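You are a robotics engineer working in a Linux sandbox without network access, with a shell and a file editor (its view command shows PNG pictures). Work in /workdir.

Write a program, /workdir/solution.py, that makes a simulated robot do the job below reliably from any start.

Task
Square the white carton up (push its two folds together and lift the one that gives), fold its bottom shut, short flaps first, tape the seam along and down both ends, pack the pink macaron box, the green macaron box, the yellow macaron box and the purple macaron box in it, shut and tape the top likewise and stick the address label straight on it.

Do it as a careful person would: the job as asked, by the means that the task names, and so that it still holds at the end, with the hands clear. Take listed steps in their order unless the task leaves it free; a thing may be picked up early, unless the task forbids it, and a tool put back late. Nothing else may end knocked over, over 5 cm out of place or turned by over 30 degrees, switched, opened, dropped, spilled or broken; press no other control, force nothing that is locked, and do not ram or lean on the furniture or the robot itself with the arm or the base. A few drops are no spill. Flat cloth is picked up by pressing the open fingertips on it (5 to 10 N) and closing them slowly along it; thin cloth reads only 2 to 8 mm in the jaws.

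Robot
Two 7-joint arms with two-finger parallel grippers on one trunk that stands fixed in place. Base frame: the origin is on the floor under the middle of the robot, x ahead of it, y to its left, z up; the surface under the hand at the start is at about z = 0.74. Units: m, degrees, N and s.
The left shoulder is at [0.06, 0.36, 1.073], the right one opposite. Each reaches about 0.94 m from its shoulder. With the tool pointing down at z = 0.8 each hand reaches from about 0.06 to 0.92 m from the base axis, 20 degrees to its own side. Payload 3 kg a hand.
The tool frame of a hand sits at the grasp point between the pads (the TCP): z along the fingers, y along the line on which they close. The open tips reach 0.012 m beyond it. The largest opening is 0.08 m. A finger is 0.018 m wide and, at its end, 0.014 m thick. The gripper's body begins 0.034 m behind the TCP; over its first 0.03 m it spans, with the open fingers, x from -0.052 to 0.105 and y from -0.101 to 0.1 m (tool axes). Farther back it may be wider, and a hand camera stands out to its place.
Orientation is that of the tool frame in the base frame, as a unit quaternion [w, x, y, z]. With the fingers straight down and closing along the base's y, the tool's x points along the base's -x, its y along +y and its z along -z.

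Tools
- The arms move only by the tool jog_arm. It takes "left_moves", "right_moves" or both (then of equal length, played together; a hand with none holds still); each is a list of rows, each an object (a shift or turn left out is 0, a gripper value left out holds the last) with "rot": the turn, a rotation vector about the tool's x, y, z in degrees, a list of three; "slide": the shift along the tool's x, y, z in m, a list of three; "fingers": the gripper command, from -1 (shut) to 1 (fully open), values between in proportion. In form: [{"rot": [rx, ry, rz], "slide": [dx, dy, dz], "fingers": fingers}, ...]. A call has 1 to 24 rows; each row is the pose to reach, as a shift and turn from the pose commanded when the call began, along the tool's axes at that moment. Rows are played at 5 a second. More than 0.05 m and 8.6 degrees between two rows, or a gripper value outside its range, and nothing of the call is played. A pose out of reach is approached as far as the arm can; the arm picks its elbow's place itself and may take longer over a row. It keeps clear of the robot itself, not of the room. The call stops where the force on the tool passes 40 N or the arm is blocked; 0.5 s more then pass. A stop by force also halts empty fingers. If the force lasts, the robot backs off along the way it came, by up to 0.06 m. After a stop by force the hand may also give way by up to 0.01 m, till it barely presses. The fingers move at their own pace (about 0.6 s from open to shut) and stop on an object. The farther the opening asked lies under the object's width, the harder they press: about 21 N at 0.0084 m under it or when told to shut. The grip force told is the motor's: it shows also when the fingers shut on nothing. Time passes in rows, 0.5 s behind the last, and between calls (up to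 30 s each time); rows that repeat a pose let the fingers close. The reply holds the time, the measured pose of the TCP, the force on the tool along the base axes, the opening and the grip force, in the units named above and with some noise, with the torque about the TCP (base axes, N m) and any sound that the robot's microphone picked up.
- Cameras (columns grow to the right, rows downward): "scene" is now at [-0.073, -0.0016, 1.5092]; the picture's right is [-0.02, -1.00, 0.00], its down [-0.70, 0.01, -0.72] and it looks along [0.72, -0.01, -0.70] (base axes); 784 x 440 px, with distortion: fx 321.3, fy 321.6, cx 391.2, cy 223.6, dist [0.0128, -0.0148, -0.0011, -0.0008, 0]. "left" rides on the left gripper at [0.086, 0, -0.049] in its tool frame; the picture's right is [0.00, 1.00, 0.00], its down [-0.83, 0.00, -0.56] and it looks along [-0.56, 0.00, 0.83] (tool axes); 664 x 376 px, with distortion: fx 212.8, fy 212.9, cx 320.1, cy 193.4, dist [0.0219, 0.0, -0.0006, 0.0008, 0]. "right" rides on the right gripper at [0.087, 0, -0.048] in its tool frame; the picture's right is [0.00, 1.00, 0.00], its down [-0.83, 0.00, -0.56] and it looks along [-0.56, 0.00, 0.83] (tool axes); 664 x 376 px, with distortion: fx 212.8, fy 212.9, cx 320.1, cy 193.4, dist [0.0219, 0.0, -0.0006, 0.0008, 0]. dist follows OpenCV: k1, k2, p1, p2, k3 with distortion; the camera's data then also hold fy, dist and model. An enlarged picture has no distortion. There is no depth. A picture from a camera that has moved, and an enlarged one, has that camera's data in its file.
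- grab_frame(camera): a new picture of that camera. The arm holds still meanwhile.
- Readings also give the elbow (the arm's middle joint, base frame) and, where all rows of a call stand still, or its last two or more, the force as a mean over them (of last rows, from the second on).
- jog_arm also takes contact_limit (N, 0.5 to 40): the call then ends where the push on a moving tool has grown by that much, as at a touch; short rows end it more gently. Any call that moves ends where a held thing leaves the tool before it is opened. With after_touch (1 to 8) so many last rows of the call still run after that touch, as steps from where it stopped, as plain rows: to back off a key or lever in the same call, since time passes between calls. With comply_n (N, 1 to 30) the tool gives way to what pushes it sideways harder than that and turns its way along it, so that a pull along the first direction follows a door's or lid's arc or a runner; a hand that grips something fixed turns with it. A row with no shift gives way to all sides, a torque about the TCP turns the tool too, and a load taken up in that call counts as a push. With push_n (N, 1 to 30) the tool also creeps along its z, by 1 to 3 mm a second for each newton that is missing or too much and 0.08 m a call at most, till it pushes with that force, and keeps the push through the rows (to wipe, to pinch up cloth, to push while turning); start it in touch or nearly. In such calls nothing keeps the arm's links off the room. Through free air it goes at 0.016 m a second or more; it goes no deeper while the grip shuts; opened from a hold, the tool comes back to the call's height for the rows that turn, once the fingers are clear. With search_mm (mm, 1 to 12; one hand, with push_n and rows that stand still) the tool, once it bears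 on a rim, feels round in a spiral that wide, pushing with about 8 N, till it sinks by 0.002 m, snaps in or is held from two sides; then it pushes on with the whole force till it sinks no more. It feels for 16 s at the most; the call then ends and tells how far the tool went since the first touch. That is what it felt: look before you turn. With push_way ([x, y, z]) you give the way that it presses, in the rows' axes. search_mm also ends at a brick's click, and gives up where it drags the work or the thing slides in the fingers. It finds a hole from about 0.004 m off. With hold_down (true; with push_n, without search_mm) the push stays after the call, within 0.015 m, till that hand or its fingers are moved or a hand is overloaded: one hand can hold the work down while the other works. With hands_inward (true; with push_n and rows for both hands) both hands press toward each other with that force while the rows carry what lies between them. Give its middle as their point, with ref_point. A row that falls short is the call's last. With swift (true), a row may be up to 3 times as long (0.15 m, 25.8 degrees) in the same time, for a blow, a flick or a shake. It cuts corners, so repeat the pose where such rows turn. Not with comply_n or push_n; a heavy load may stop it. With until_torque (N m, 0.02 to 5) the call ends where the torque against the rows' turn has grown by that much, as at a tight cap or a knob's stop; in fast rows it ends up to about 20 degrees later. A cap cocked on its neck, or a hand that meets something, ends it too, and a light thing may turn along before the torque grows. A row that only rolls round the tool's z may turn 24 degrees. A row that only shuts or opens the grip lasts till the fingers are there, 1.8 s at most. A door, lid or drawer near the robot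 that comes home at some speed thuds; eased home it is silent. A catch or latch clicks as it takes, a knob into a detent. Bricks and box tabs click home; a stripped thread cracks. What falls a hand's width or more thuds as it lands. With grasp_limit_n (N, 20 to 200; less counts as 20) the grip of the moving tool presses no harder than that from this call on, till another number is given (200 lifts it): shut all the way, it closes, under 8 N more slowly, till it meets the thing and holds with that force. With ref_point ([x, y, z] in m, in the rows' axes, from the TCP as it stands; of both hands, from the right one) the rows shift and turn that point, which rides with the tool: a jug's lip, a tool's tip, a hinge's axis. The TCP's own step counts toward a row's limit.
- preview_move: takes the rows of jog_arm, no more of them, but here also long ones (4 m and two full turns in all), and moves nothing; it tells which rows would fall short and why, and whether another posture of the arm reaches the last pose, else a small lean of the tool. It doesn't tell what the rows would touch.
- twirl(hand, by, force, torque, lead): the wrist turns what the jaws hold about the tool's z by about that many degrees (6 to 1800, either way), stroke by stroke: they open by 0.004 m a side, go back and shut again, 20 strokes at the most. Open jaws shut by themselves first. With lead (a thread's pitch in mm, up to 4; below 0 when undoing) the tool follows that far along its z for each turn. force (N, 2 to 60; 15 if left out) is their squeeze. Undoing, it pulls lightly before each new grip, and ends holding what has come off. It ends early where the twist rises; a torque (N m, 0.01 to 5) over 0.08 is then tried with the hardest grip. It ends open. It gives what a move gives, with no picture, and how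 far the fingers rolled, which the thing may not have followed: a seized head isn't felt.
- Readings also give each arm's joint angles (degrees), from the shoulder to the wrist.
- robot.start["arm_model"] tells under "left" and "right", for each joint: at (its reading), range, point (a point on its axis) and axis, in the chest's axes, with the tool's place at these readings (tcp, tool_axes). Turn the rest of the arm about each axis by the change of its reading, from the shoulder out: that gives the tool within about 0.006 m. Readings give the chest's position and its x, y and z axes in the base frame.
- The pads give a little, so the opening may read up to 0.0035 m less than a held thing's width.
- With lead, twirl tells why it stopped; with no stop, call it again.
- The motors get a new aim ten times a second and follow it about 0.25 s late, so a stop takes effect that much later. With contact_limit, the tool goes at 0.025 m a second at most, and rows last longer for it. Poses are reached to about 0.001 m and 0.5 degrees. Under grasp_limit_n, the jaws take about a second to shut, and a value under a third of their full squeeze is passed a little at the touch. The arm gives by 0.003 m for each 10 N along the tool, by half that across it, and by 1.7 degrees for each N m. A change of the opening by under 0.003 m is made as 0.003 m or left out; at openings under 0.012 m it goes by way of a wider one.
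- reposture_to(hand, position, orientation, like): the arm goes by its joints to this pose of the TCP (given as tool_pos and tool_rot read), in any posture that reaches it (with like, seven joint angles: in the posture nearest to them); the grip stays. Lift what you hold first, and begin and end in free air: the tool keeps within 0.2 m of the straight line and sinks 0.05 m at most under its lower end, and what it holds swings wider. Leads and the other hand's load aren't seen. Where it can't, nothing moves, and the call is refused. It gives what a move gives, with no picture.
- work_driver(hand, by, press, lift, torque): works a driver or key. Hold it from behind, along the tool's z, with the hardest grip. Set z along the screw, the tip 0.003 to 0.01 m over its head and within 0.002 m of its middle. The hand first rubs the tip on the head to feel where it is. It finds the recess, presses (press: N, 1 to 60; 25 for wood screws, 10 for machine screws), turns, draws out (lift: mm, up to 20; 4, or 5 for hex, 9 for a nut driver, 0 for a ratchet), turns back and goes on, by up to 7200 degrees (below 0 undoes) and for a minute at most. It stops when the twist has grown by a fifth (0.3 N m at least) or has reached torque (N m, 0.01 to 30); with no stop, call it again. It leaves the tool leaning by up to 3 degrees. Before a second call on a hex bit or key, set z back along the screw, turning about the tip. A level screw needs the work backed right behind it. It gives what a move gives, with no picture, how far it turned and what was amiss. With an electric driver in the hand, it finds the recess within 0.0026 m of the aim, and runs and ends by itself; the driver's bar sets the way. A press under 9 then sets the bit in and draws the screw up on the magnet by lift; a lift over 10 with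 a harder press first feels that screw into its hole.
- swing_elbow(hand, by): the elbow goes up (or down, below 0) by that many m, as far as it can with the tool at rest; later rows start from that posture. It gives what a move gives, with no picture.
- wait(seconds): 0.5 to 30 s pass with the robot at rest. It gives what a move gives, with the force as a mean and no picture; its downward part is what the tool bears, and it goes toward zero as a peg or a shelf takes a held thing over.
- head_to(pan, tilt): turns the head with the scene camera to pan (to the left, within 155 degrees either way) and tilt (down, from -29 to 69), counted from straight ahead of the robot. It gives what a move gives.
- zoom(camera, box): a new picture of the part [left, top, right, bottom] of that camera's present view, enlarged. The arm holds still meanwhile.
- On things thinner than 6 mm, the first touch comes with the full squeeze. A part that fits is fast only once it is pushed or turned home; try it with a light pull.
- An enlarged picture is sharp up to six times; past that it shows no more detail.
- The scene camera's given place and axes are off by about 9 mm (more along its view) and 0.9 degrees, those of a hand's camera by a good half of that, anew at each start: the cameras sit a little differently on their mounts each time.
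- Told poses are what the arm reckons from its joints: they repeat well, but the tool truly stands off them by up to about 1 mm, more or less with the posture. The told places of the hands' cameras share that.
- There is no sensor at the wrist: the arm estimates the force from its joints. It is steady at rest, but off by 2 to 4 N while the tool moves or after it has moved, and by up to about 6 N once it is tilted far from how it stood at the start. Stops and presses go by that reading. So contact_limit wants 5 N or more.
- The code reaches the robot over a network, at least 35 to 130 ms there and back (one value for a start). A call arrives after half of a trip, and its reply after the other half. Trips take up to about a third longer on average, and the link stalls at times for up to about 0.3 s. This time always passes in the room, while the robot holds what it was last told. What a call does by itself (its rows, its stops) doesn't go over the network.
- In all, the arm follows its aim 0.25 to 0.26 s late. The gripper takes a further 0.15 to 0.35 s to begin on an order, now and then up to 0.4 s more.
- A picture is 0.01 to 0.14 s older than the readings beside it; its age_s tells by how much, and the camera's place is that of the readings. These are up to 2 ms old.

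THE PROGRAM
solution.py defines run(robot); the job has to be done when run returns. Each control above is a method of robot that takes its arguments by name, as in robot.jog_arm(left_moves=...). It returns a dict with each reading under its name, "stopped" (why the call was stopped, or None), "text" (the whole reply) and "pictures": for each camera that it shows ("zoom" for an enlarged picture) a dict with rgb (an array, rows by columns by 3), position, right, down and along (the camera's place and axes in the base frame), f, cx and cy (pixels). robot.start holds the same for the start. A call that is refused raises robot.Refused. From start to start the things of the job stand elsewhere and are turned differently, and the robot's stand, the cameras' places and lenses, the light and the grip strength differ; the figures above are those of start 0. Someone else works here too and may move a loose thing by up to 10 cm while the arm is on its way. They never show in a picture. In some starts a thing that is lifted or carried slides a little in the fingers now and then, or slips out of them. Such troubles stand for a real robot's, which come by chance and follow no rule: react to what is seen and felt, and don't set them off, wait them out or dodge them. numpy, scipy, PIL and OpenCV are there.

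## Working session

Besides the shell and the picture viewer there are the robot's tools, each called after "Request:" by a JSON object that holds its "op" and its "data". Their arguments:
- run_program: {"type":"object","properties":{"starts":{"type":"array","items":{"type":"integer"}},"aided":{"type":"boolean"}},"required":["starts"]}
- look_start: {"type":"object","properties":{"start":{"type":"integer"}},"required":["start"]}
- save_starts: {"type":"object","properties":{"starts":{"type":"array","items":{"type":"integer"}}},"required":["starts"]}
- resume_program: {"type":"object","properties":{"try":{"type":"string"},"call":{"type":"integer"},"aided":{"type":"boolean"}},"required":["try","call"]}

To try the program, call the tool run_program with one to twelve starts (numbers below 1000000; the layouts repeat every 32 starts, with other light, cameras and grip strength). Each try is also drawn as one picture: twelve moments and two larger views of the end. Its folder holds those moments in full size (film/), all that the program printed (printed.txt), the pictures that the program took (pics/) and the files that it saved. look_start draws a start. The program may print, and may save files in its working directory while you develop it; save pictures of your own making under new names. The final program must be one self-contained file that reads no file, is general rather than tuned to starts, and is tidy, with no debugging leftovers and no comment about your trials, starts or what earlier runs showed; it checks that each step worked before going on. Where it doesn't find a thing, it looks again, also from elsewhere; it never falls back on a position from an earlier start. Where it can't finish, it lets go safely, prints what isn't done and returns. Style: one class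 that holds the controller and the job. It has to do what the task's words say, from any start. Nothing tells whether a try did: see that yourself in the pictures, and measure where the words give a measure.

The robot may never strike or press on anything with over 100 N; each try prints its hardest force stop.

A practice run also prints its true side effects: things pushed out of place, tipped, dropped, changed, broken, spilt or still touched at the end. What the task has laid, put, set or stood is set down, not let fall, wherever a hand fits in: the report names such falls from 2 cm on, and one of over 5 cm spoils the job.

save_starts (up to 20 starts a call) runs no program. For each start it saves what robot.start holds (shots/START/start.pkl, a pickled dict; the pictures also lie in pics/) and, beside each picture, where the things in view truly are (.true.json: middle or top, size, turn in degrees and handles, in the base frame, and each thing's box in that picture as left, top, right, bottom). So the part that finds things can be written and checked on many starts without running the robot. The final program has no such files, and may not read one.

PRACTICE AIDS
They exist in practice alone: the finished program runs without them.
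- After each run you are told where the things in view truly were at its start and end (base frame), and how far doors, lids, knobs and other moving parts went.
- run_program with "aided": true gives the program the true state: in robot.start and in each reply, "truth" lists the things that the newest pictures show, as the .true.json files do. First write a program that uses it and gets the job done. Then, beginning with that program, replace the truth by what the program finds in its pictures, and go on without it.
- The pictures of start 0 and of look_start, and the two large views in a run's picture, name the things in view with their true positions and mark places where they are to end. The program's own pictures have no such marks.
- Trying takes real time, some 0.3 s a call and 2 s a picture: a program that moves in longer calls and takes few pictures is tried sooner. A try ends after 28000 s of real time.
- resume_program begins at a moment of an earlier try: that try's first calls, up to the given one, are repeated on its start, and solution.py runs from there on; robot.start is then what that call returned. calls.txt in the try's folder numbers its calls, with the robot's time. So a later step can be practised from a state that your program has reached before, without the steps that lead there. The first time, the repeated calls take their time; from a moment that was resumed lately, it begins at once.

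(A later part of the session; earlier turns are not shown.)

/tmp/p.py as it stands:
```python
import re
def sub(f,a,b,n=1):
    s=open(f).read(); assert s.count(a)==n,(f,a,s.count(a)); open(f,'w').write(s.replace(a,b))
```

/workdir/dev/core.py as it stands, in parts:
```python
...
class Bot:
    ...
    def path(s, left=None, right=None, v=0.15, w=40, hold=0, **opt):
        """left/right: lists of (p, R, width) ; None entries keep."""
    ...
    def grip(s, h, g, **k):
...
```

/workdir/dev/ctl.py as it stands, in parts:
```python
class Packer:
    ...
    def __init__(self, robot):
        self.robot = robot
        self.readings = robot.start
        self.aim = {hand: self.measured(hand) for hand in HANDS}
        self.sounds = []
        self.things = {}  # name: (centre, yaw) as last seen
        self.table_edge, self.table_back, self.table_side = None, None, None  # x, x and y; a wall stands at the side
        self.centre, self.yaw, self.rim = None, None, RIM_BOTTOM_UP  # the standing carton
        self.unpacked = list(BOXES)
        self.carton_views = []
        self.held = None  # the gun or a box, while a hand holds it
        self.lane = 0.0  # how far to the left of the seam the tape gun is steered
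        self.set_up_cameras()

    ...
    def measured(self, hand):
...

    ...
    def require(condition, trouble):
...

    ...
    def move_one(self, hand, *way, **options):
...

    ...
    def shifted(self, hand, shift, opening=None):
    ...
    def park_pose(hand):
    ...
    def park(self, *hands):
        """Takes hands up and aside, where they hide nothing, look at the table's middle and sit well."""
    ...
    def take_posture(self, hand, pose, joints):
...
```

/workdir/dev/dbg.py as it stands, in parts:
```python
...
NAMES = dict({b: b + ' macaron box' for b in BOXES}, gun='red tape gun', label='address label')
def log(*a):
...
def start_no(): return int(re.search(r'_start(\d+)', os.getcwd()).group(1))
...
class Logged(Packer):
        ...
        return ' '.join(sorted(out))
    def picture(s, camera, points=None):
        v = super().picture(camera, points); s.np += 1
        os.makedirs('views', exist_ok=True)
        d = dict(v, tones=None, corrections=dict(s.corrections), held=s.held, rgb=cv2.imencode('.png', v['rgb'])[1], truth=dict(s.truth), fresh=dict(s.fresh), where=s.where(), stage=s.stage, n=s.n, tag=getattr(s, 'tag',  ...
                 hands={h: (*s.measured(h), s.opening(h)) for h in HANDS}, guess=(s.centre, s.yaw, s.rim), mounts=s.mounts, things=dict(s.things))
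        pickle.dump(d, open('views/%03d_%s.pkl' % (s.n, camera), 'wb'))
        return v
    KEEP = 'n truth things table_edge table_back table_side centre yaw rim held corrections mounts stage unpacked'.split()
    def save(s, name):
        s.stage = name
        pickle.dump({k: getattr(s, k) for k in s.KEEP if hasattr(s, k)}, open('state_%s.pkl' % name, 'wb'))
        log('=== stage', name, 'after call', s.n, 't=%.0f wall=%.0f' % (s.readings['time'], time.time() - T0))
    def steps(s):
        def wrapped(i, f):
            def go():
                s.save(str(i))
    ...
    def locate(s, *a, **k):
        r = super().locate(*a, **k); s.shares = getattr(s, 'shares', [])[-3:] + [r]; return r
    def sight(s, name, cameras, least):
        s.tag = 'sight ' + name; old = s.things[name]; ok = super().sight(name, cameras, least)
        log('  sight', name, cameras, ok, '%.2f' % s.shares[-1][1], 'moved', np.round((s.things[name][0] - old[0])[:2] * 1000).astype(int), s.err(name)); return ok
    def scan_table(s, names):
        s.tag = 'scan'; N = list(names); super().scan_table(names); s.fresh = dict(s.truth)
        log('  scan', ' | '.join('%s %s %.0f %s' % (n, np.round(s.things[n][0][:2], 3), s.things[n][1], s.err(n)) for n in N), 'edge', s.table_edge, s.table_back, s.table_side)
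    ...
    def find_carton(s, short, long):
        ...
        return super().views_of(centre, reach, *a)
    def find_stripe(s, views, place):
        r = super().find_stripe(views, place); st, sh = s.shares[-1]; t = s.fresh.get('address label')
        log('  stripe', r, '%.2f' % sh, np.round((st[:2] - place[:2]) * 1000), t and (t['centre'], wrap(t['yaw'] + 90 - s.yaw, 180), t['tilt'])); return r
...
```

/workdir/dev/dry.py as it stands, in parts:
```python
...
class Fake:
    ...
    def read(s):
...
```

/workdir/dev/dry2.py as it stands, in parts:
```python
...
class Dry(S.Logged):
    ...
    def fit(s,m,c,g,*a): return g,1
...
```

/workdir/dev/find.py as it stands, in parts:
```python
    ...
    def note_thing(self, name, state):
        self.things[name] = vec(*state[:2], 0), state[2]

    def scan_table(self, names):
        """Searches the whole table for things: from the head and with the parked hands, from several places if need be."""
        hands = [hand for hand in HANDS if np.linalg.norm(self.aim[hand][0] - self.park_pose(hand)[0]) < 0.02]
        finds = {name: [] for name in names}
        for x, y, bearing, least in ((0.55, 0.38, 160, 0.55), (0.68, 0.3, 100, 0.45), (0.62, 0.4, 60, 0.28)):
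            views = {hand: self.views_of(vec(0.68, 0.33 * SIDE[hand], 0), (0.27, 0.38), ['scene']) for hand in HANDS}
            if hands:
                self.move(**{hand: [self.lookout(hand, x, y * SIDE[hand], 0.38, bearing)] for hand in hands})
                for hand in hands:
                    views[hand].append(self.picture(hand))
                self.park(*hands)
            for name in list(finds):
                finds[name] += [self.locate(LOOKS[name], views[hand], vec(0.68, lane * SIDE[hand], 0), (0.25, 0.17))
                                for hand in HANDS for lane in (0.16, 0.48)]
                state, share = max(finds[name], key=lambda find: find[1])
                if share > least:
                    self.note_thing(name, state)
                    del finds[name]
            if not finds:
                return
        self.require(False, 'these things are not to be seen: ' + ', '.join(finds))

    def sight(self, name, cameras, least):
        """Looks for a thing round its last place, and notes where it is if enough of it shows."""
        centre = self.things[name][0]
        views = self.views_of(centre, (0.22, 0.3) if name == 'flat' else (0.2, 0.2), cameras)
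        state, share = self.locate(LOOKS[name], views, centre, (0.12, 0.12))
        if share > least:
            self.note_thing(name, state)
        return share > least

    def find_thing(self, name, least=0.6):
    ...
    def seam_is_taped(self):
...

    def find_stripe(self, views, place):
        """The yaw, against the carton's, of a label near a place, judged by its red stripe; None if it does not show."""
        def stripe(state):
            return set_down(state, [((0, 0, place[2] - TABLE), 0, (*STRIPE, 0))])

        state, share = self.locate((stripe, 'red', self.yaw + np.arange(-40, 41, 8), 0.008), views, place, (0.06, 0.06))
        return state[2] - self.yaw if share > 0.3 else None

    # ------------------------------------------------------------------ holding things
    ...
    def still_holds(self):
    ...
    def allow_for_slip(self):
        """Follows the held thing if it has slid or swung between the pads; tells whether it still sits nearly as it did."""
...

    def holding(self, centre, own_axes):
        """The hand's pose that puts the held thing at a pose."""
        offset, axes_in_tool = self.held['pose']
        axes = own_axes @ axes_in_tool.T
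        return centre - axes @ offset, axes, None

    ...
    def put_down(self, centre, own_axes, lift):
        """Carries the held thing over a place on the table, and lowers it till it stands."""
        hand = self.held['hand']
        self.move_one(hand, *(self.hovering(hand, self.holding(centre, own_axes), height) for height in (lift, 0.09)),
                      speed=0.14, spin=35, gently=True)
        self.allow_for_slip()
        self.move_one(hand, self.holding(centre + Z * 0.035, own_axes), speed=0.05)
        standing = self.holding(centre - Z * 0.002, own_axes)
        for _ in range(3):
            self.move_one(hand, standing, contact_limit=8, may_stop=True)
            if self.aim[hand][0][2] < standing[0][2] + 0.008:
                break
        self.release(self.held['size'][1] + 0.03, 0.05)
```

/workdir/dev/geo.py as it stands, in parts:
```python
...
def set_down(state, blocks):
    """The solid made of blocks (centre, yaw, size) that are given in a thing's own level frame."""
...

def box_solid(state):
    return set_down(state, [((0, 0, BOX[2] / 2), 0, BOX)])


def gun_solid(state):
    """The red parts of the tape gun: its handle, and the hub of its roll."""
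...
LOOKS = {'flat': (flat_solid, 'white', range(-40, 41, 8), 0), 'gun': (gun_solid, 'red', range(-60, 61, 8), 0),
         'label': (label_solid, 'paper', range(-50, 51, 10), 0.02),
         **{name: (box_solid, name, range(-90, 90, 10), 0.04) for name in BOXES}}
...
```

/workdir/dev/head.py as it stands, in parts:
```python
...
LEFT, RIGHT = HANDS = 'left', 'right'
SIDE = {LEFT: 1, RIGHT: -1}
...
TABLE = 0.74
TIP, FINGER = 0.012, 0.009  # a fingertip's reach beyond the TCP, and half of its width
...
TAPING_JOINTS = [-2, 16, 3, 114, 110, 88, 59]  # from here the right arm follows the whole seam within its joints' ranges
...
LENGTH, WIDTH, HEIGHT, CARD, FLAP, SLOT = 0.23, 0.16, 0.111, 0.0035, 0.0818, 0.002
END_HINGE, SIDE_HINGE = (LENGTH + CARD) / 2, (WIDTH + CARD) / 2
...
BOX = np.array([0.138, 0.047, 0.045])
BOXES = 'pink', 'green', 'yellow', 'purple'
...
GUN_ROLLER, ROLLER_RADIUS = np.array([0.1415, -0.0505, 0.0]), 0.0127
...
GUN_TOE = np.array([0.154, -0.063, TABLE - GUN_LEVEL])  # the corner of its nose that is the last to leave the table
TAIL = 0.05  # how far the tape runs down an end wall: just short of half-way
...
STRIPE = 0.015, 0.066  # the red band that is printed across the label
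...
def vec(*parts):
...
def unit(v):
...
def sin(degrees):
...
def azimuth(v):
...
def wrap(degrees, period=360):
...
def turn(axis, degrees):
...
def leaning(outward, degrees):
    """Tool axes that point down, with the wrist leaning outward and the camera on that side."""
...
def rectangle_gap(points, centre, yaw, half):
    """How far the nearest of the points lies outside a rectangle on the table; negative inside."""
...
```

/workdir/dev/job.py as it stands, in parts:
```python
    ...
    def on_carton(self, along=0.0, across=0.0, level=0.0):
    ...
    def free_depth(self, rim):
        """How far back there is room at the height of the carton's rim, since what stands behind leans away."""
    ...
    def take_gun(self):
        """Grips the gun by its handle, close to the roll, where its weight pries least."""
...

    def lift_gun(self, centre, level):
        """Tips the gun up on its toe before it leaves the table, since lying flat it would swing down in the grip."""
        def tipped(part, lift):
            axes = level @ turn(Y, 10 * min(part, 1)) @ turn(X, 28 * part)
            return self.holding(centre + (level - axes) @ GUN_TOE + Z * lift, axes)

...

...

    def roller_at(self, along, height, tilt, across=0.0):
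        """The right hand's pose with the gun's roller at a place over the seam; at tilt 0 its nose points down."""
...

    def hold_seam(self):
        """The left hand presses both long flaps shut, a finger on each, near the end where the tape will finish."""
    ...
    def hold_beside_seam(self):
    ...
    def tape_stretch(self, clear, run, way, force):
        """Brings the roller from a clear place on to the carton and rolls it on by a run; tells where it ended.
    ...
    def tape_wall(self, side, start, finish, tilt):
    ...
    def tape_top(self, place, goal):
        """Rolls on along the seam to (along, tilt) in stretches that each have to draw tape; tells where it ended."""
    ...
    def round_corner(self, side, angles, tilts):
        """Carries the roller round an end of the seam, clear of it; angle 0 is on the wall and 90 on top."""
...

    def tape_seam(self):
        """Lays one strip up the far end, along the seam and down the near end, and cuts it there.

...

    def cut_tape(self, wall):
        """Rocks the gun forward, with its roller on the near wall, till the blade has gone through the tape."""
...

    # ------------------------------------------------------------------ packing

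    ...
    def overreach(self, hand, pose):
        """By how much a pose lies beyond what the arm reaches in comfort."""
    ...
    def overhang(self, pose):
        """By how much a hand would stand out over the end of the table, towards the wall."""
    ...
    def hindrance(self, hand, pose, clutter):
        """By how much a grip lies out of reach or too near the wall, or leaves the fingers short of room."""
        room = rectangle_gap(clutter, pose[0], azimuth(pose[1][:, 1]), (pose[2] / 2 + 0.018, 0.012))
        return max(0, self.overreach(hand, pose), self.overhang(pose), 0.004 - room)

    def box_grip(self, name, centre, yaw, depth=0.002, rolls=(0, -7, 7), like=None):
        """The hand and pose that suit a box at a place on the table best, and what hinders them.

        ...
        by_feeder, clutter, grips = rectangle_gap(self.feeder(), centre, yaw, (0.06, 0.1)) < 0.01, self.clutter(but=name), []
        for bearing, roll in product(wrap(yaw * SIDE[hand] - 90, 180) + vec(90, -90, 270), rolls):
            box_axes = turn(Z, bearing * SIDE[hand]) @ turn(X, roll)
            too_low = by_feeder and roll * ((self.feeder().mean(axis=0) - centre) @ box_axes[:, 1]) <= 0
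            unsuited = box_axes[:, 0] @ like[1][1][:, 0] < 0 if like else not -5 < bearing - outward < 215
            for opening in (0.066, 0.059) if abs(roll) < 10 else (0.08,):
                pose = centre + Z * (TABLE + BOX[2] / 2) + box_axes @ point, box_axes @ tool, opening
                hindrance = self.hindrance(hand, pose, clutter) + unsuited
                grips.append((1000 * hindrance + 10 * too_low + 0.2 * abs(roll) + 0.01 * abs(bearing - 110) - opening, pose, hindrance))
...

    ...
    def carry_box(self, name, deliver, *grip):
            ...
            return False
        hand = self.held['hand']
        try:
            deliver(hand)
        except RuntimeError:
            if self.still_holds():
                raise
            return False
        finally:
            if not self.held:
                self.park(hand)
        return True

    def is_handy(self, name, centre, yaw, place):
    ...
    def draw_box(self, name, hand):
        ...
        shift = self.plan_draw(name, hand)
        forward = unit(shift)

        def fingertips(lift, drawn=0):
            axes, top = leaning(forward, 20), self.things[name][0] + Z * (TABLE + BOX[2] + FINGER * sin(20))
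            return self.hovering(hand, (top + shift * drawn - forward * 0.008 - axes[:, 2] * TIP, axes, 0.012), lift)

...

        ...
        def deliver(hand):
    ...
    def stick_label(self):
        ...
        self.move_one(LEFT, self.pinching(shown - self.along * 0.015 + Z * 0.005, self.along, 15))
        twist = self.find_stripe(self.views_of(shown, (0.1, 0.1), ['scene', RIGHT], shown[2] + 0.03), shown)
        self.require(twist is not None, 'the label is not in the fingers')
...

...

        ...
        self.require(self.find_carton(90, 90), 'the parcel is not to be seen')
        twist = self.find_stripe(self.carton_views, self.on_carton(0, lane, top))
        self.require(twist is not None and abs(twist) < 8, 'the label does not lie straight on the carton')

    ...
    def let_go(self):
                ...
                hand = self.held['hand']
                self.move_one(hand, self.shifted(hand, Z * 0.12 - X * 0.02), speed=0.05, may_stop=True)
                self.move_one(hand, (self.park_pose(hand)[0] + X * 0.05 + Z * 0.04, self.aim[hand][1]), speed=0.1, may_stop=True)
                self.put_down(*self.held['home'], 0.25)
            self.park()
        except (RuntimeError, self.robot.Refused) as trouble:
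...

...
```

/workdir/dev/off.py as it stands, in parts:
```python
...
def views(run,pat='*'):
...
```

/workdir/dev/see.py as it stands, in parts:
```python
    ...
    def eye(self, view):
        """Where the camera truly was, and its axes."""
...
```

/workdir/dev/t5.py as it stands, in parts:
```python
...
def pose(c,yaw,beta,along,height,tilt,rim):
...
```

```bash
cd /workdir/dev; cp job.py job_039.bak; cp find.py find_039.bak
cat > /tmp/e1.py <<'E'
import sys; sys.path.insert(0,'/tmp')
from p import sub
sub('ctl.py','''                self.aim = {hand: self.measured(hand) for hand in HANDS}
                self.require(may_stop, trouble)
''','''                self.aim = {hand: self.measured(hand) for hand in HANDS}
                if 'left the tool' in trouble:
                    self.held = None
                self.require(may_stop, trouble)
''')
sub('ctl.py','''        self.lane = 0.0''','''        self.gun_home = None  # (centre, axes) from where the gun was taken
        self.lane = 0.0''')
sub('find.py','''    def find_stripe(self, views, place):
        """The yaw, against the carton's, of a label near a place, judged by its red stripe; None if it does not show."""
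        def stripe(state):
            return set_down(state, [((0, 0, place[2] - TABLE), 0, (*STRIPE, 0))])

        state, share = self.locate((stripe, 'red', self.yaw + np.arange(-40, 41, 8), 0.008), views, place, (0.06, 0.06))
        return state[2] - self.yaw if share > 0.3 else None
''','''    def find_stripe(self, views, place, slope):
        """The yaw, against the carton's, of a label near a place, judged by its red stripe; None if it does not show."""
        def stripe(state):
            return [(vec(state[0], state[1], state[3]), turn(Z, state[2]) @ turn(Y, state[4]), vec(*STRIPE, 0) / 2)]

        look = stripe, 'red', self.yaw + np.arange(-40, 41, 8), 0.008
        state, share = self.locate(look, views, vec(*place[:2], 0, place[2], slope), (0.06, 0.06), (0.004, 5))
        return state[2] - self.yaw if share > 0.25 else None
''')
sub('dbg.py','''    def find_stripe(s, views, place):
        r = super().find_stripe(views, place);''','''    def find_stripe(s, views, place, slope):
        r = super().find_stripe(views, place, slope);''')
sub('dbg.py',"mounts stage unpacked'","mounts stage unpacked gun_home'")
sub('find.py','''    def holding(self, centre, own_axes):''','''    def unless_dropped(self, work, *arguments):
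        """Does work with a thing in the hand; tells whether it stayed there till it was let go."""
        try:
            work(*arguments)
        except RuntimeError:
            if self.still_holds():
                raise
            return False
        return True

    def holding(self, centre, own_axes):''')
sub('find.py','''            self.move_one(hand, standing, contact_limit=8, may_stop=True)
''','''            self.move_one(hand, standing, contact_limit=8, may_stop=True)
            self.require(self.still_holds(), 'a held thing slipped out of the fingers')
''')
s=open('job.py').read()
a=s.index('    def lift_gun(self'); b=s.index('    def roller_at(')
s=s[:a]+'''    def lift_gun(self):
        """Tips the gun up on its toe before it leaves the table, since lying flat it would swing down in the grip."""
        def tipped(part, lift):
            axes = level @ turn(Y, 10 * min(part, 1)) @ turn(X, 28 * part)
            return self.holding(centre + (level - axes) @ GUN_TOE + Z * lift, axes)

        centre, level = self.held['home']
        self.held['home'] = self.gun_home = self.gun_home or (centre, level)
        self.move_one(RIGHT, *(tipped(part, 0.005 * part) for part in (0.25, 0.5, 0.75, 1)), speed=0.03, spin=15)
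        self.move_one(RIGHT, tipped(1.6, 0.17), speed=0.1, gently=True)

'''+s[b:]
a=s.index('    def tape_seam(self'); b=s.index('    def cut_tape(')
s=s[:a]+'''    def lay_strip(self):
        """Lays one strip up the far end, along the seam and down the near end, and cuts it there.

        On the walls the gun points as straight at them as there is room for: a side load on its nose pries the grip open.
        """
        end, near_tilt = END_HINGE + CARD / 2, -86
        far_tilt = min(np.interp(self.free_depth(self.rim) - self.centre[0], [0.3, 0.337], [45, 60]),
                       np.interp(self.centre[0], [0.55, 0.59], [60, 52]))
        self.move_one(RIGHT, self.roller_at(end + 0.027, 0.01, far_tilt), self.roller_at(end + 0.023, -TAIL, far_tilt), speed=0.08, spin=30)
        self.tape_wall(1, -TAIL, -0.004, far_tilt)
        self.round_corner(1, (0, 90), (far_tilt, 5))
        place = self.tape_stretch((end - 0.006, ROLLER_RADIUS + 0.007, 3), (-0.04, 0, -4), (0, -1), 8)
        place = self.tape_top(place, (0.03, -5))
        self.hold_beside_seam()
        self.tape_top(place, (0.003 - end, -18))
        self.round_corner(-1, (90, 0), (-20, near_tilt))
        self.cut_tape(self.tape_wall(-1, -0.008, -TAIL, near_tilt)[0])
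        self.move_one(RIGHT, self.roller_at(-end - 0.04, -TAIL, -40), self.roller_at(-end - 0.05, 0.04, -20), speed=0.1)

'''+s[b:]
a=s.index('    # ------------------------------------------------------------------ packing')
s=s[:a]+'''    def use_gun(self, particular):
        """Takes the gun to the seam and back. A particular try lays no tape if the gun sits badly in the grip."""
        self.lift_gun()
        self.move_one(RIGHT, self.roller_at(END_HINGE, 0.07, 10, -0.15), speed=0.125, spin=38, gently=True)
        self.take_posture(RIGHT, self.aim[RIGHT], TAPING_JOINTS)
        self.move_one(RIGHT, self.roller_at(END_HINGE + 0.027, 0.05, 10), speed=0.125, gently=True)
        if self.allow_for_slip() or not particular:
            self.lay_strip()
        self.move_one(RIGHT, self.roller_at(0, 0.08, 0, -0.12))
        self.put_down(*self.gun_home, 0.25)

    def tidy_gun(self):
        """Sees to it that the gun lies where it was taken from."""
        for _ in range(4):
            self.find_thing('gun')
            (centre, yaw), (home, level) = self.things['gun'], self.gun_home
            if np.linalg.norm((centre - home)[:2]) < 0.022 and abs(wrap(yaw - azimuth(level[:, 0]))) < 13:
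                return
            self.take_gun()
            self.unless_dropped(lambda: (self.lift_gun(), self.put_down(home, level, 0.12)))
            self.park(RIGHT)
        self.require(False, 'the tape gun is not back in its place')

    def tape_seam(self):
        """Tapes the seam shut. If the gun slips out on the way, it is taken up again and the strip begun anew."""
        self.gun_home = None
        for attempt in range(6):
            self.lane = 0.0
            self.hold_seam()
            self.take_gun()
            self.unless_dropped(self.use_gun, attempt < 3)
            self.move_one(LEFT, self.shifted(LEFT, Z * 0.06 + self.across * 0.02))
            self.park()
            shut = self.find_carton(90, 90)
            if shut and self.seam_is_taped():
                return self.tidy_gun()
            self.require(shut or self.find_carton(89, 52) or self.find_carton(90, 70), 'the flaps have come open')
            self.find_thing('gun')
        self.require(False, 'the tape does not hold the seam')

'''+s[a:]
open('job.py','w').write(s)
sub('job.py','''        hand = self.held['hand']
        try:
            deliver(hand)
        except RuntimeError:
            if self.still_holds():
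                raise
            return False
        finally:
            if not self.held:
                self.park(hand)
        return True
''','''        hand = self.held['hand']
        delivered = self.unless_dropped(deliver, hand)
        self.park(hand)
        return delivered
''')
sub('job.py',"shown[2] + 0.03), shown)","shown[2] + 0.03), shown - Z * 0.004, 30)")
sub('job.py',"self.on_carton(0, lane, top))","self.on_carton(0, lane, top), 0)")
E
python3 /tmp/e1.py; ./mk.py Logged; cat dry.py | head -150; cat dryall.sh
```

```text
"""offline dry run: python3 dry.py file.py  -> reach errors and arm-arm clearance for each call"""
import sys
exec(open('/workdir/dev/ik.py').read())
def spheres(h,q,g):
    P,M,pts,axs=fk(h,q,True)
    S=[(0,s*(g/2+.008),.003,.011) for s in (1,-1)]+[(0,s*(g/2+.014),-.02,.013) for s in (1,-1)]
    S+=[(0,y,z,.027) for y in (-.078,-.04,0,.04,.078) for z in (-.055,-.085)]
    S+=[(-.036,0,-.055,.021),(-.036,0,-.072,.021),(.091,0,-.063,.024),(.05,0,-.08,.012)]
    S+=[(0,0,z,.046) for z in (-.135,-.17,-.21,-.235)]+[(0,s*.07,-.13,.025) for s in (1,-1)]
    S=np.array(S); out=[np.c_[P+S[:,:3]@M.T,S[:,3]]]
    W=pts[5]+axs[5]*((P-pts[5])@axs[5]); E=pts[3]+axs[3]*((W-pts[3])@axs[3])
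    out.append([np.r_[W+axs[5]*d,.055] for d in (-.04,0,.04)])
    out.append([np.r_[W+(E-W)*t,.065] for t in (.2,.4,.6,.8,1)])
    return np.vstack(out)
class Fake:
    wall=-.55; worst=[9,0,(99,0),9]
    class Refused(Exception): pass
    def __init__(s,q=None):
        s.q=q or {h:np.array(HOME[h],float) for h in (L,R)}; s.g={L:.08,R:.08}; s.t=0; s.n=0
        s.start=pickle.load(open('/workdir/shots/12/start.pkl','rb')); s.start.update(s.read())
        d=json.load(open('/workdir/shots/12/pics/000_scene.true.json')); s.start['truth']=[d[k] for k in d if isinstance(d[k],list)][0]
    def read(s):
        r={'time':s.t,'stopped':None,'text':'','pictures':{**s.start['pictures'],'zoom':s.start['pictures']['scene']}}
        for h in (L,R):
            P,M=fk(h,s.q[h]); x=Rot.from_matrix(M).as_quat()
            r.update({h+'_tool_pos':P,h+'_tool_rot':[x[3],*x[:3]],h+'_contact_force':[0,0,0],h+'_torque':[0,0,0],h+'_opening':s.g[h],h+'_gripper_force':0,h+'_joint angles':np.round(s.q[h],1),h+'_elbow':elbow(h,s.q[h])})
        return r
    def jog_arm(s,left_moves=None,right_moves=None,**k):
        mv={h:m for h,m in ((L,left_moves),(R,right_moves)) if m}; p0={h:fk(h,s.q[h]) for h in mv}
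        wall=(9,); worst={h:0 for h in mv}; clear=(9,); low={L:9,R:9}; lim={h:(99,0) for h in mv}; s.n+=1
        for i in range(len(next(iter(mv.values())))):
            for h in mv:
                row=mv[h][i]; p,M=p0[h]
                s.q[h],e,ea,_=follow(h,p+M@row['slide'],M@Rot.from_rotvec(np.radians(row['rot'])).as_matrix(),s.q[h])
                worst[h]=max(worst[h],e+ea/200)
                lo,hi=np.array(AM[h]['range']).T; m=np.minimum(s.q[h]-lo,hi-s.q[h]); lim[h]=min(lim[h],(round(m.min()),int(m.argmin())+1))
                if 'fingers' in row: s.g[h]=(row['fingers']+1)*.04
            a,b=spheres(L,s.q[L],s.g[L]),spheres(R,s.q[R],s.g[R])
            D=np.linalg.norm(a[:,None,:3]-b[None,:,:3],axis=2)-a[:,None,3]-b[None,:,3]
            clear=min(clear,(round(float(D.min()),3),i,*[int(x) for x in np.unravel_index(D.argmin(),D.shape)]))
            for h,x in ((L,a),(R,b)): low[h]=min(low[h],round(float((x[4:,2]-x[4:,3]).min()),3))
            s.t+=.2; wall=min(wall,(round(float((b[:,1]-b[:,3]).min()-s.wall),3),int((b[:,1]-b[:,3]).argmin())),(round(float(elbow(R,s.q[R])[1]-.09-s.wall),3),99))
        s.t+=.6
        s.worst=[min(s.worst[0],wall[0]),max(s.worst[1],*worst.values()),min(s.worst[2],min(lim.values())),min(s.worst[3],clear[0])]
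        bad=wall[0]<.012 or clear[0]<.012 or max(worst.values())>.003 or min(lim.values())[0]<6
        if bad or '-v' in sys.argv: builtins.print('   %s call %d clear %s wall %s el %s'%('!!' if bad else '  ',s.n,clear,wall,np.round(elbow(R,s.q[R])*1000).astype(int)),' '.join('%s err %.3f lim %s low %.3f q%s'%(h[0],worst[h],lim[h],low[h],np.round(s.q[h]).astype(int)) for h in mv))
        return s.read()
    def reposture_to(s,hand,position,orientation,like=None):
        o=orientation; s.q[hand],e,ea,_=ik(hand,np.array(position),Rot.from_quat([*o[1:],o[0]]).as_matrix(),like or HOME[hand],it=100)
        builtins.print('   repost',hand,round(e,3),round(ea,1),np.round(s.q[hand])); return s.read()
    def swing_elbow(s,hand,by):
        s.q[hand]=swing(hand,s.q[hand],by)
        if '-v' in sys.argv: builtins.print('   swing',round(by,3),np.round(s.q[hand]),np.round(elbow(hand,s.q[hand])*1000))
        return s.read()
    def __getattr__(s,n): return lambda **k: s.read()
if __name__=='__main__':
    import tempfile
    src=''.join(open(f).read() for f in sys.argv[1:] if f.endswith('.py')); os.chdir(tempfile.mkdtemp('_start%s'%os.environ.get('S',12)))
    Bot.ct=lambda s,tag='':None; Bot.st=lambda s,tag='':builtins.print(tag,'#%d'%s.r.n); Bot.snap=lambda s,*a,**k:s.r.start['pictures']['scene']
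    exec(src); f=Fake(); run(f); builtins.print('sim time',round(f.t))
#!/bin/bash
cd /workdir/dev; echo $@ | tr ' ' '\n' | xargs -P2 -I{} sh -c 'python3 dry2.py {} > /tmp/dry{}.txt 2>&1'; for n in $@; do echo == $n; grep -v repost /tmp/dry$n.txt | grep -v "^The carton\|^sim time\|^packing"| uniq | cut -c1-200|head -6; done
```

```bash
cd /workdir/dev; cat > /tmp/e2.py <<'E'
import sys; sys.path.insert(0,'/tmp')
from p import sub
sub('job.py','''            self.move_one(LEFT, self.shifted(LEFT, Z * 0.06 + self.across * 0.02))
            self.park()
''','''            self.park()
''')
sub('geo.py','''def box_solid(state):
    return set_down(state, [((0, 0, BOX[2] / 2), 0, BOX)])
''','''def box_solid(state):
    """A box. If it lies on something, its state goes on with its height over the table, its pitch and its roll."""
    lift, pitch, roll = state[3:] if len(state) > 3 else (0, 0, 0)
    return [(vec(*state[:2], TABLE + BOX[2] / 2 + lift), turn(Z, state[2]) @ turn(Y, pitch) @ turn(X, roll), BOX / 2)]
''')
sub('ctl.py','''        self.unpacked = list(BOXES)
''','''        self.unpacked = list(BOXES)
        self.fallen = {}  # for boxes that slipped out of the fingers: (height, tilt) of how they lie
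''')
sub('find.py','''        self.things[name] = vec(*state[:2], 0), state[2]

''','''        self.things[name] = vec(*state[:2], 0), state[2]
        if name in self.fallen:
            centre, axes, _ = box_solid(state)[0]
            self.fallen[name] = centre[2] - TABLE - BOX[2] / 2, axes @ turn(Z, -state[2])

    def look_for(self, name, views, guess, reach):
        """A loose thing's state, and the share of it that shows. A box that has fallen may lie askew on something."""
        flat, share = self.locate(LOOKS[name], views, guess, reach)
        if name not in self.fallen or share > 0.85:
            return flat, share
        to_eye = views[-1]['position'] - vec(*flat[:2], TABLE + BOX[2] / 2)
        guesses = [vec(*(flat[:2] + to_eye[:2] / to_eye[2] * lift), flat[2], lift, pitch, 0) for lift, pitch in ((0.025, -20), (0.025, 20), (0.045, 0))]
        askew = max((self.fit(box_solid, name, guess, vec(0.02, 0.02, 10, 0.015, 12, 10), views, (0.02, 0.012, 0.006, 0.003, 0.002))
                     for guess in guesses), key=lambda find: find[1])
        return askew if askew[1] > share + 0.1 and askew[0][3] > 0.004 else (flat, share)

''')
sub('find.py','''self.locate(LOOKS[name], views[hand], vec(0.68, lane * SIDE[hand], 0), (0.25, 0.17))''','''self.look_for(name, views[hand], vec(0.68, lane * SIDE[hand], 0), (0.25, 0.17))''')
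sub('find.py','''state, share = self.locate(LOOKS[name], views, centre, (0.12, 0.12))''','''state, share = self.look_for(name, views, centre, (0.12, 0.12))''')
sub('job.py','''        for bearing, roll in product(wrap(yaw * SIDE[hand] - 90, 180) + vec(90, -90, 270), rolls):
            box_axes = turn(Z, bearing * SIDE[hand]) @ turn(X, roll)
''','''        height, tilt = self.fallen.get(name, (0, np.eye(3)))
        for bearing, roll in product(wrap(yaw * SIDE[hand] - 90, 180) + vec(90, -90, 270), rolls):
            box_axes = tilt @ turn(Z, bearing * SIDE[hand]) @ turn(X, roll)
''')
sub('job.py','''                pose = centre + Z * (TABLE + BOX[2] / 2) + box_axes @ point, box_axes @ tool, opening
''','''                pose = centre + Z * (TABLE + BOX[2] / 2 + height) + box_axes @ point, box_axes @ tool, opening
''')
sub('job.py','''        room = rectangle_gap(clutter, pose[0], azimuth(pose[1][:, 1]), (pose[2] / 2 + 0.018, 0.012))
        return max(0, self.overreach(hand, pose), self.overhang(pose), 0.004 - room)
''','''        room = rectangle_gap(clutter, pose[0], azimuth(pose[1][:, 1]), (pose[2] / 2 + 0.018, 0.012))
        among_things = pose[0][2] < TABLE + BOX[2] + TIP
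        return max(0, self.overreach(hand, pose), self.overhang(pose), (0.004 - room) * among_things)
''')
sub('job.py','''        delivered = self.unless_dropped(deliver, hand)
        self.park(hand)
''','''        self.fallen.pop(name, None)
        delivered = self.unless_dropped(deliver, hand)
        if not delivered:
            self.things[name], self.fallen[name] = (self.aim[hand][0] * [1, 1, 0], self.things[name][1]), (0, np.eye(3))
        self.park(hand)
''')
sub('job.py','''                self.move_one(hand, self.shifted(hand, Z * 0.12 - X * 0.02), speed=0.05, may_stop=True)
                self.move_one(hand, (self.park_pose(hand)[0] + X * 0.05 + Z * 0.04, self.aim[hand][1]), speed=0.1, may_stop=True)
                self.put_down(*self.held['home'], 0.25)
''','''                home = self.held['home']
                self.move_one(hand, self.shifted(hand, Z * 0.12 - X * 0.02), speed=0.05, may_stop=True)
                self.move_one(hand, (self.park_pose(hand)[0] + X * 0.05 + Z * 0.04, self.aim[hand][1]), speed=0.1, may_stop=True)
                if self.still_holds():
                    self.unless_dropped(self.put_down, *home, 0.25)
''')
sub('dbg.py',"unpacked gun_home'","unpacked gun_home fallen'")
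sub('dbg.py','''        r = super().locate(*a, **k); s.shares = getattr(s, 'shares', [])[-3:] + [r]; return r
''','''        r = super().locate(*a, **k); s.shares = getattr(s, 'shares', [])[-3:] + [r]; return r
    def look_for(s, name, *a):
        r = super().look_for(name, *a); flat = s.shares[-1][1]; s.shares[-1] = r
        if name in s.fallen and r[1] > .25: log('   fallen', np.round(r[0], 3), '%.2f (flat %.2f)' % (r[1], flat), s.fresh.get(NAMES[name]))
        return r
''')
E
python3 /tmp/e2.py
cat > x7.py <<'E'

# injected drops: start -> list of (stage, function in the stack, nth matching jog call, share of its rows played first)
DROPS = {
 1: [('4', 'purple lower_into_carton', 2, .3), ('6', 'red use_gun', 3, .5)],
 3: [('4', 'purple lower_into_carton', 2, .5), ('6', 'red tape_top', 1, .5)],
 4: [('4', 'yellow lower_into_carton', 1, 1.), ('6', 'red put_down', 1, .5)],
 5: [('4', 'purple lower_into_carton', 2, .7), ('6', 'red tape_top', 3, .5)],
 6: [('4', 'purple lower_into_carton', 3, .5), ('6', 'red put_down', 2, .5)],
 9: [('4', 'green lower_into_carton', 2, .45), ('6', 'red round_corner', 1, .9)],
 10: [('4', 'purple lower_into_carton', 2, .4), ('6', 'red use_gun', 2, .9)],
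 13: [('4', 'yellow lower_into_carton', 2, .4), ('6', 'red lay_strip', 1, .9)],
 15: [('4', 'pink lower_into_carton', 2, .6), ('6', 'red put_down', 1, .1)],
}
class Exp(Logged):
    def call(s, control, **k):
        if control == 'jog_arm' and s.held:
            s.counts = getattr(s, 'counts', {}); hand = s.held['hand']; names = [f.function for f in inspect.stack(0)[1:14]]
            for d in DROPS.get(start_no() % 32, []):
                colour, f = d[1].split()
                if d[0] == s.stage and colour == s.held['colour'] and f in names and hand + '_moves' in k:
                    s.counts[d] = s.counts.get(d, 0) + 1
                    if s.counts[d] == d[2]:
                        rows = k[hand + '_moves']; rows = rows[:max(1, int(len(rows) * d[3]))]
                        log('INJECT', d); super().call('jog_arm', **{hand + '_moves': rows})
                        rep = super().call('jog_arm', **{hand + '_moves': [{'fingers': 1}] * 4})
                        return dict(rep, stopped='injected: the held thing left the tool')
        return super().call(control, **k)
E
./mk.py Exp extra=x7.py; cat dry2.py | head -60; ./dryall.sh 1 9
```

```text
"""offline kinematic dry run of the whole job: python3 dry2.py layout [-v]"""
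import sys,tempfile
NO=int(sys.argv[1]); exec(open('/workdir/dev/dry.py').read().split("if __name__")[0])
import importlib.util
sp=importlib.util.spec_from_file_location('sol','/workdir/solution.py'); S=importlib.util.module_from_spec(sp); sp.loader.exec_module(S)
os.chdir(tempfile.mkdtemp('_start%d'%NO))
T={}
for c in ('scene','left','right'): T.update({x['name']:x for x in json.load(open(f'/workdir/shots/{NO}/pics/000_{c}.true.json'))['things']})
T.setdefault('purple macaron box',{'centre':[.85,-.03,.76],'yaw':-86})
st=pickle.load(open(f'/workdir/shots/{NO}/start.pkl','rb'))
class F2(Fake):
    def read(s):
        r=Fake.read(s); r['text']='heard: rip snap'; r['chest position']=[0,0,1.073]
        for h in (L,R):
            if s.g[h]<.001: r[h+'_opening']=.022 if W[1] in '26' else .046
        return r
W=['','']
class Dry(S.Logged):
    def call(s,control,**k):
        s.n+=1; W[0]=s.where(); W[1]=s.stage; s.robot.n=s.n-1
        import io,contextlib; b=io.StringIO()
        with contextlib.redirect_stdout(b): rep=S.Packer.call(s,control,**k)
        if b.getvalue(): builtins.print(s.stage,W[0],b.getvalue().strip())
        return rep
    def picture(s,*a): pass
    def views_of(s,*a): return [None]
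    def fit(s,m,c,g,*a): return g,1
    def locate(s,look,v,g,*a): return g,1
    def note_thing(s,*a): pass
    def sight(s,n,*a): return n!='label'
    def seen_in_fingers(s): return np.zeros(6),1
    def colour_share(s,*a): return 1
    def find_stripe(s,*a): return 0
    def measure_table(s): pass
    def measure_depth(s): pass
    def draw_box(s,n,h): d=s.plan_draw(n,h); super().draw_box(n,h); s.things[n]=s.things[n][0]+d,s.things[n][1]; builtins.print('drawn',n,d)
    def note_mount(s,*a): pass
    def survey(s):
        s.table_edge=S.EDGES[NO]; s.table_back=S.BACKS[NO]+.08*(NO==10); s.table_side=S.SIDES[NO]; s.robot.wall=S.SIDES[NO]-.012
        if not s.things: s.things={n:s.true_thing(n) for n in [*S.NAMES,'flat']}
        s.park(); S.Packer.calibrate(s)
        for x, y, bearing in ((0.55, 0.38, 160), (0.68, 0.3, 100), (0.62, 0.4, 60)):
            s.move(**{hand: [s.lookout(hand, x, y * S.SIDE[hand], 0.38, bearing)] for hand in (L,R)}); s.park()
    def feel_for_carton(s,place,way,force):
        p=S.vec(*place); s.roll_tape(p); p[:2]+=.012*S.vec(*way); s.roll_tape(p); return p
    def has_moved(s,*a): return False
    def find_carton(s,*a): return True
    def box_is_inside(s,*a): return True
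    def find_thing(s,n,*a):
        if n=='flat' and a: s.things[n]=s.true_thing(n)
    def packing_place(s):
        p=super().packing_place(); builtins.print('packing place',p,[float(round(s.room_to_grip(*s.things[n],p),3)) for n in s.unpacked],round(S.rectangle_gap(s.clutter(),p,8,(.117,.082)),3)); return p
    def bring_box_near(s,n,p): super().bring_box_near(n,p); builtins.print('relocated',n,s.things[n])
    def plan_slide(s):
        w=super().plan_slide(); cl=s.clutter()
        (lambda *a:0)('slide',s.things['flat'],'->',w[-1],'gap %.3f room %.3f'%(min(S.rectangle_gap(cl,*p,(.1373,.195)) for p in w),S.rectangle_gap(cl,*w[-1],(.045,.195)))); return w
f=F2({h:np.array(st[h+'_joint angles'],float) for h in (L,R)}); f.start['truth']=list(T.values())
Dry(f).run(); builtins.print('sim time',round(f.t))
== 1
drawn pink [0.0176 0.0177 0.    ]
== 9
```

```bash
cd /workdir/dev; python3 - <<'E'
import sys; sys.path.insert(0,'/tmp')
from p import sub
sub('job.py','''        forward = unit(shift)

        def fingertips(lift, drawn=0):
            axes, top = leaning(forward, 20), self.things[name][0] + Z * (TABLE + BOX[2] + FINGER * sin(20))
''','''        forward, height = unit(shift), self.fallen.get(name, [0])[0]

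        def fingertips(lift, drawn=0):
            axes, top = leaning(forward, 20), self.things[name][0] + Z * (TABLE + BOX[2] + height + FINGER * sin(20))
''')
E
./mk.py Exp extra=x7.py
```

```text
(no output)
```

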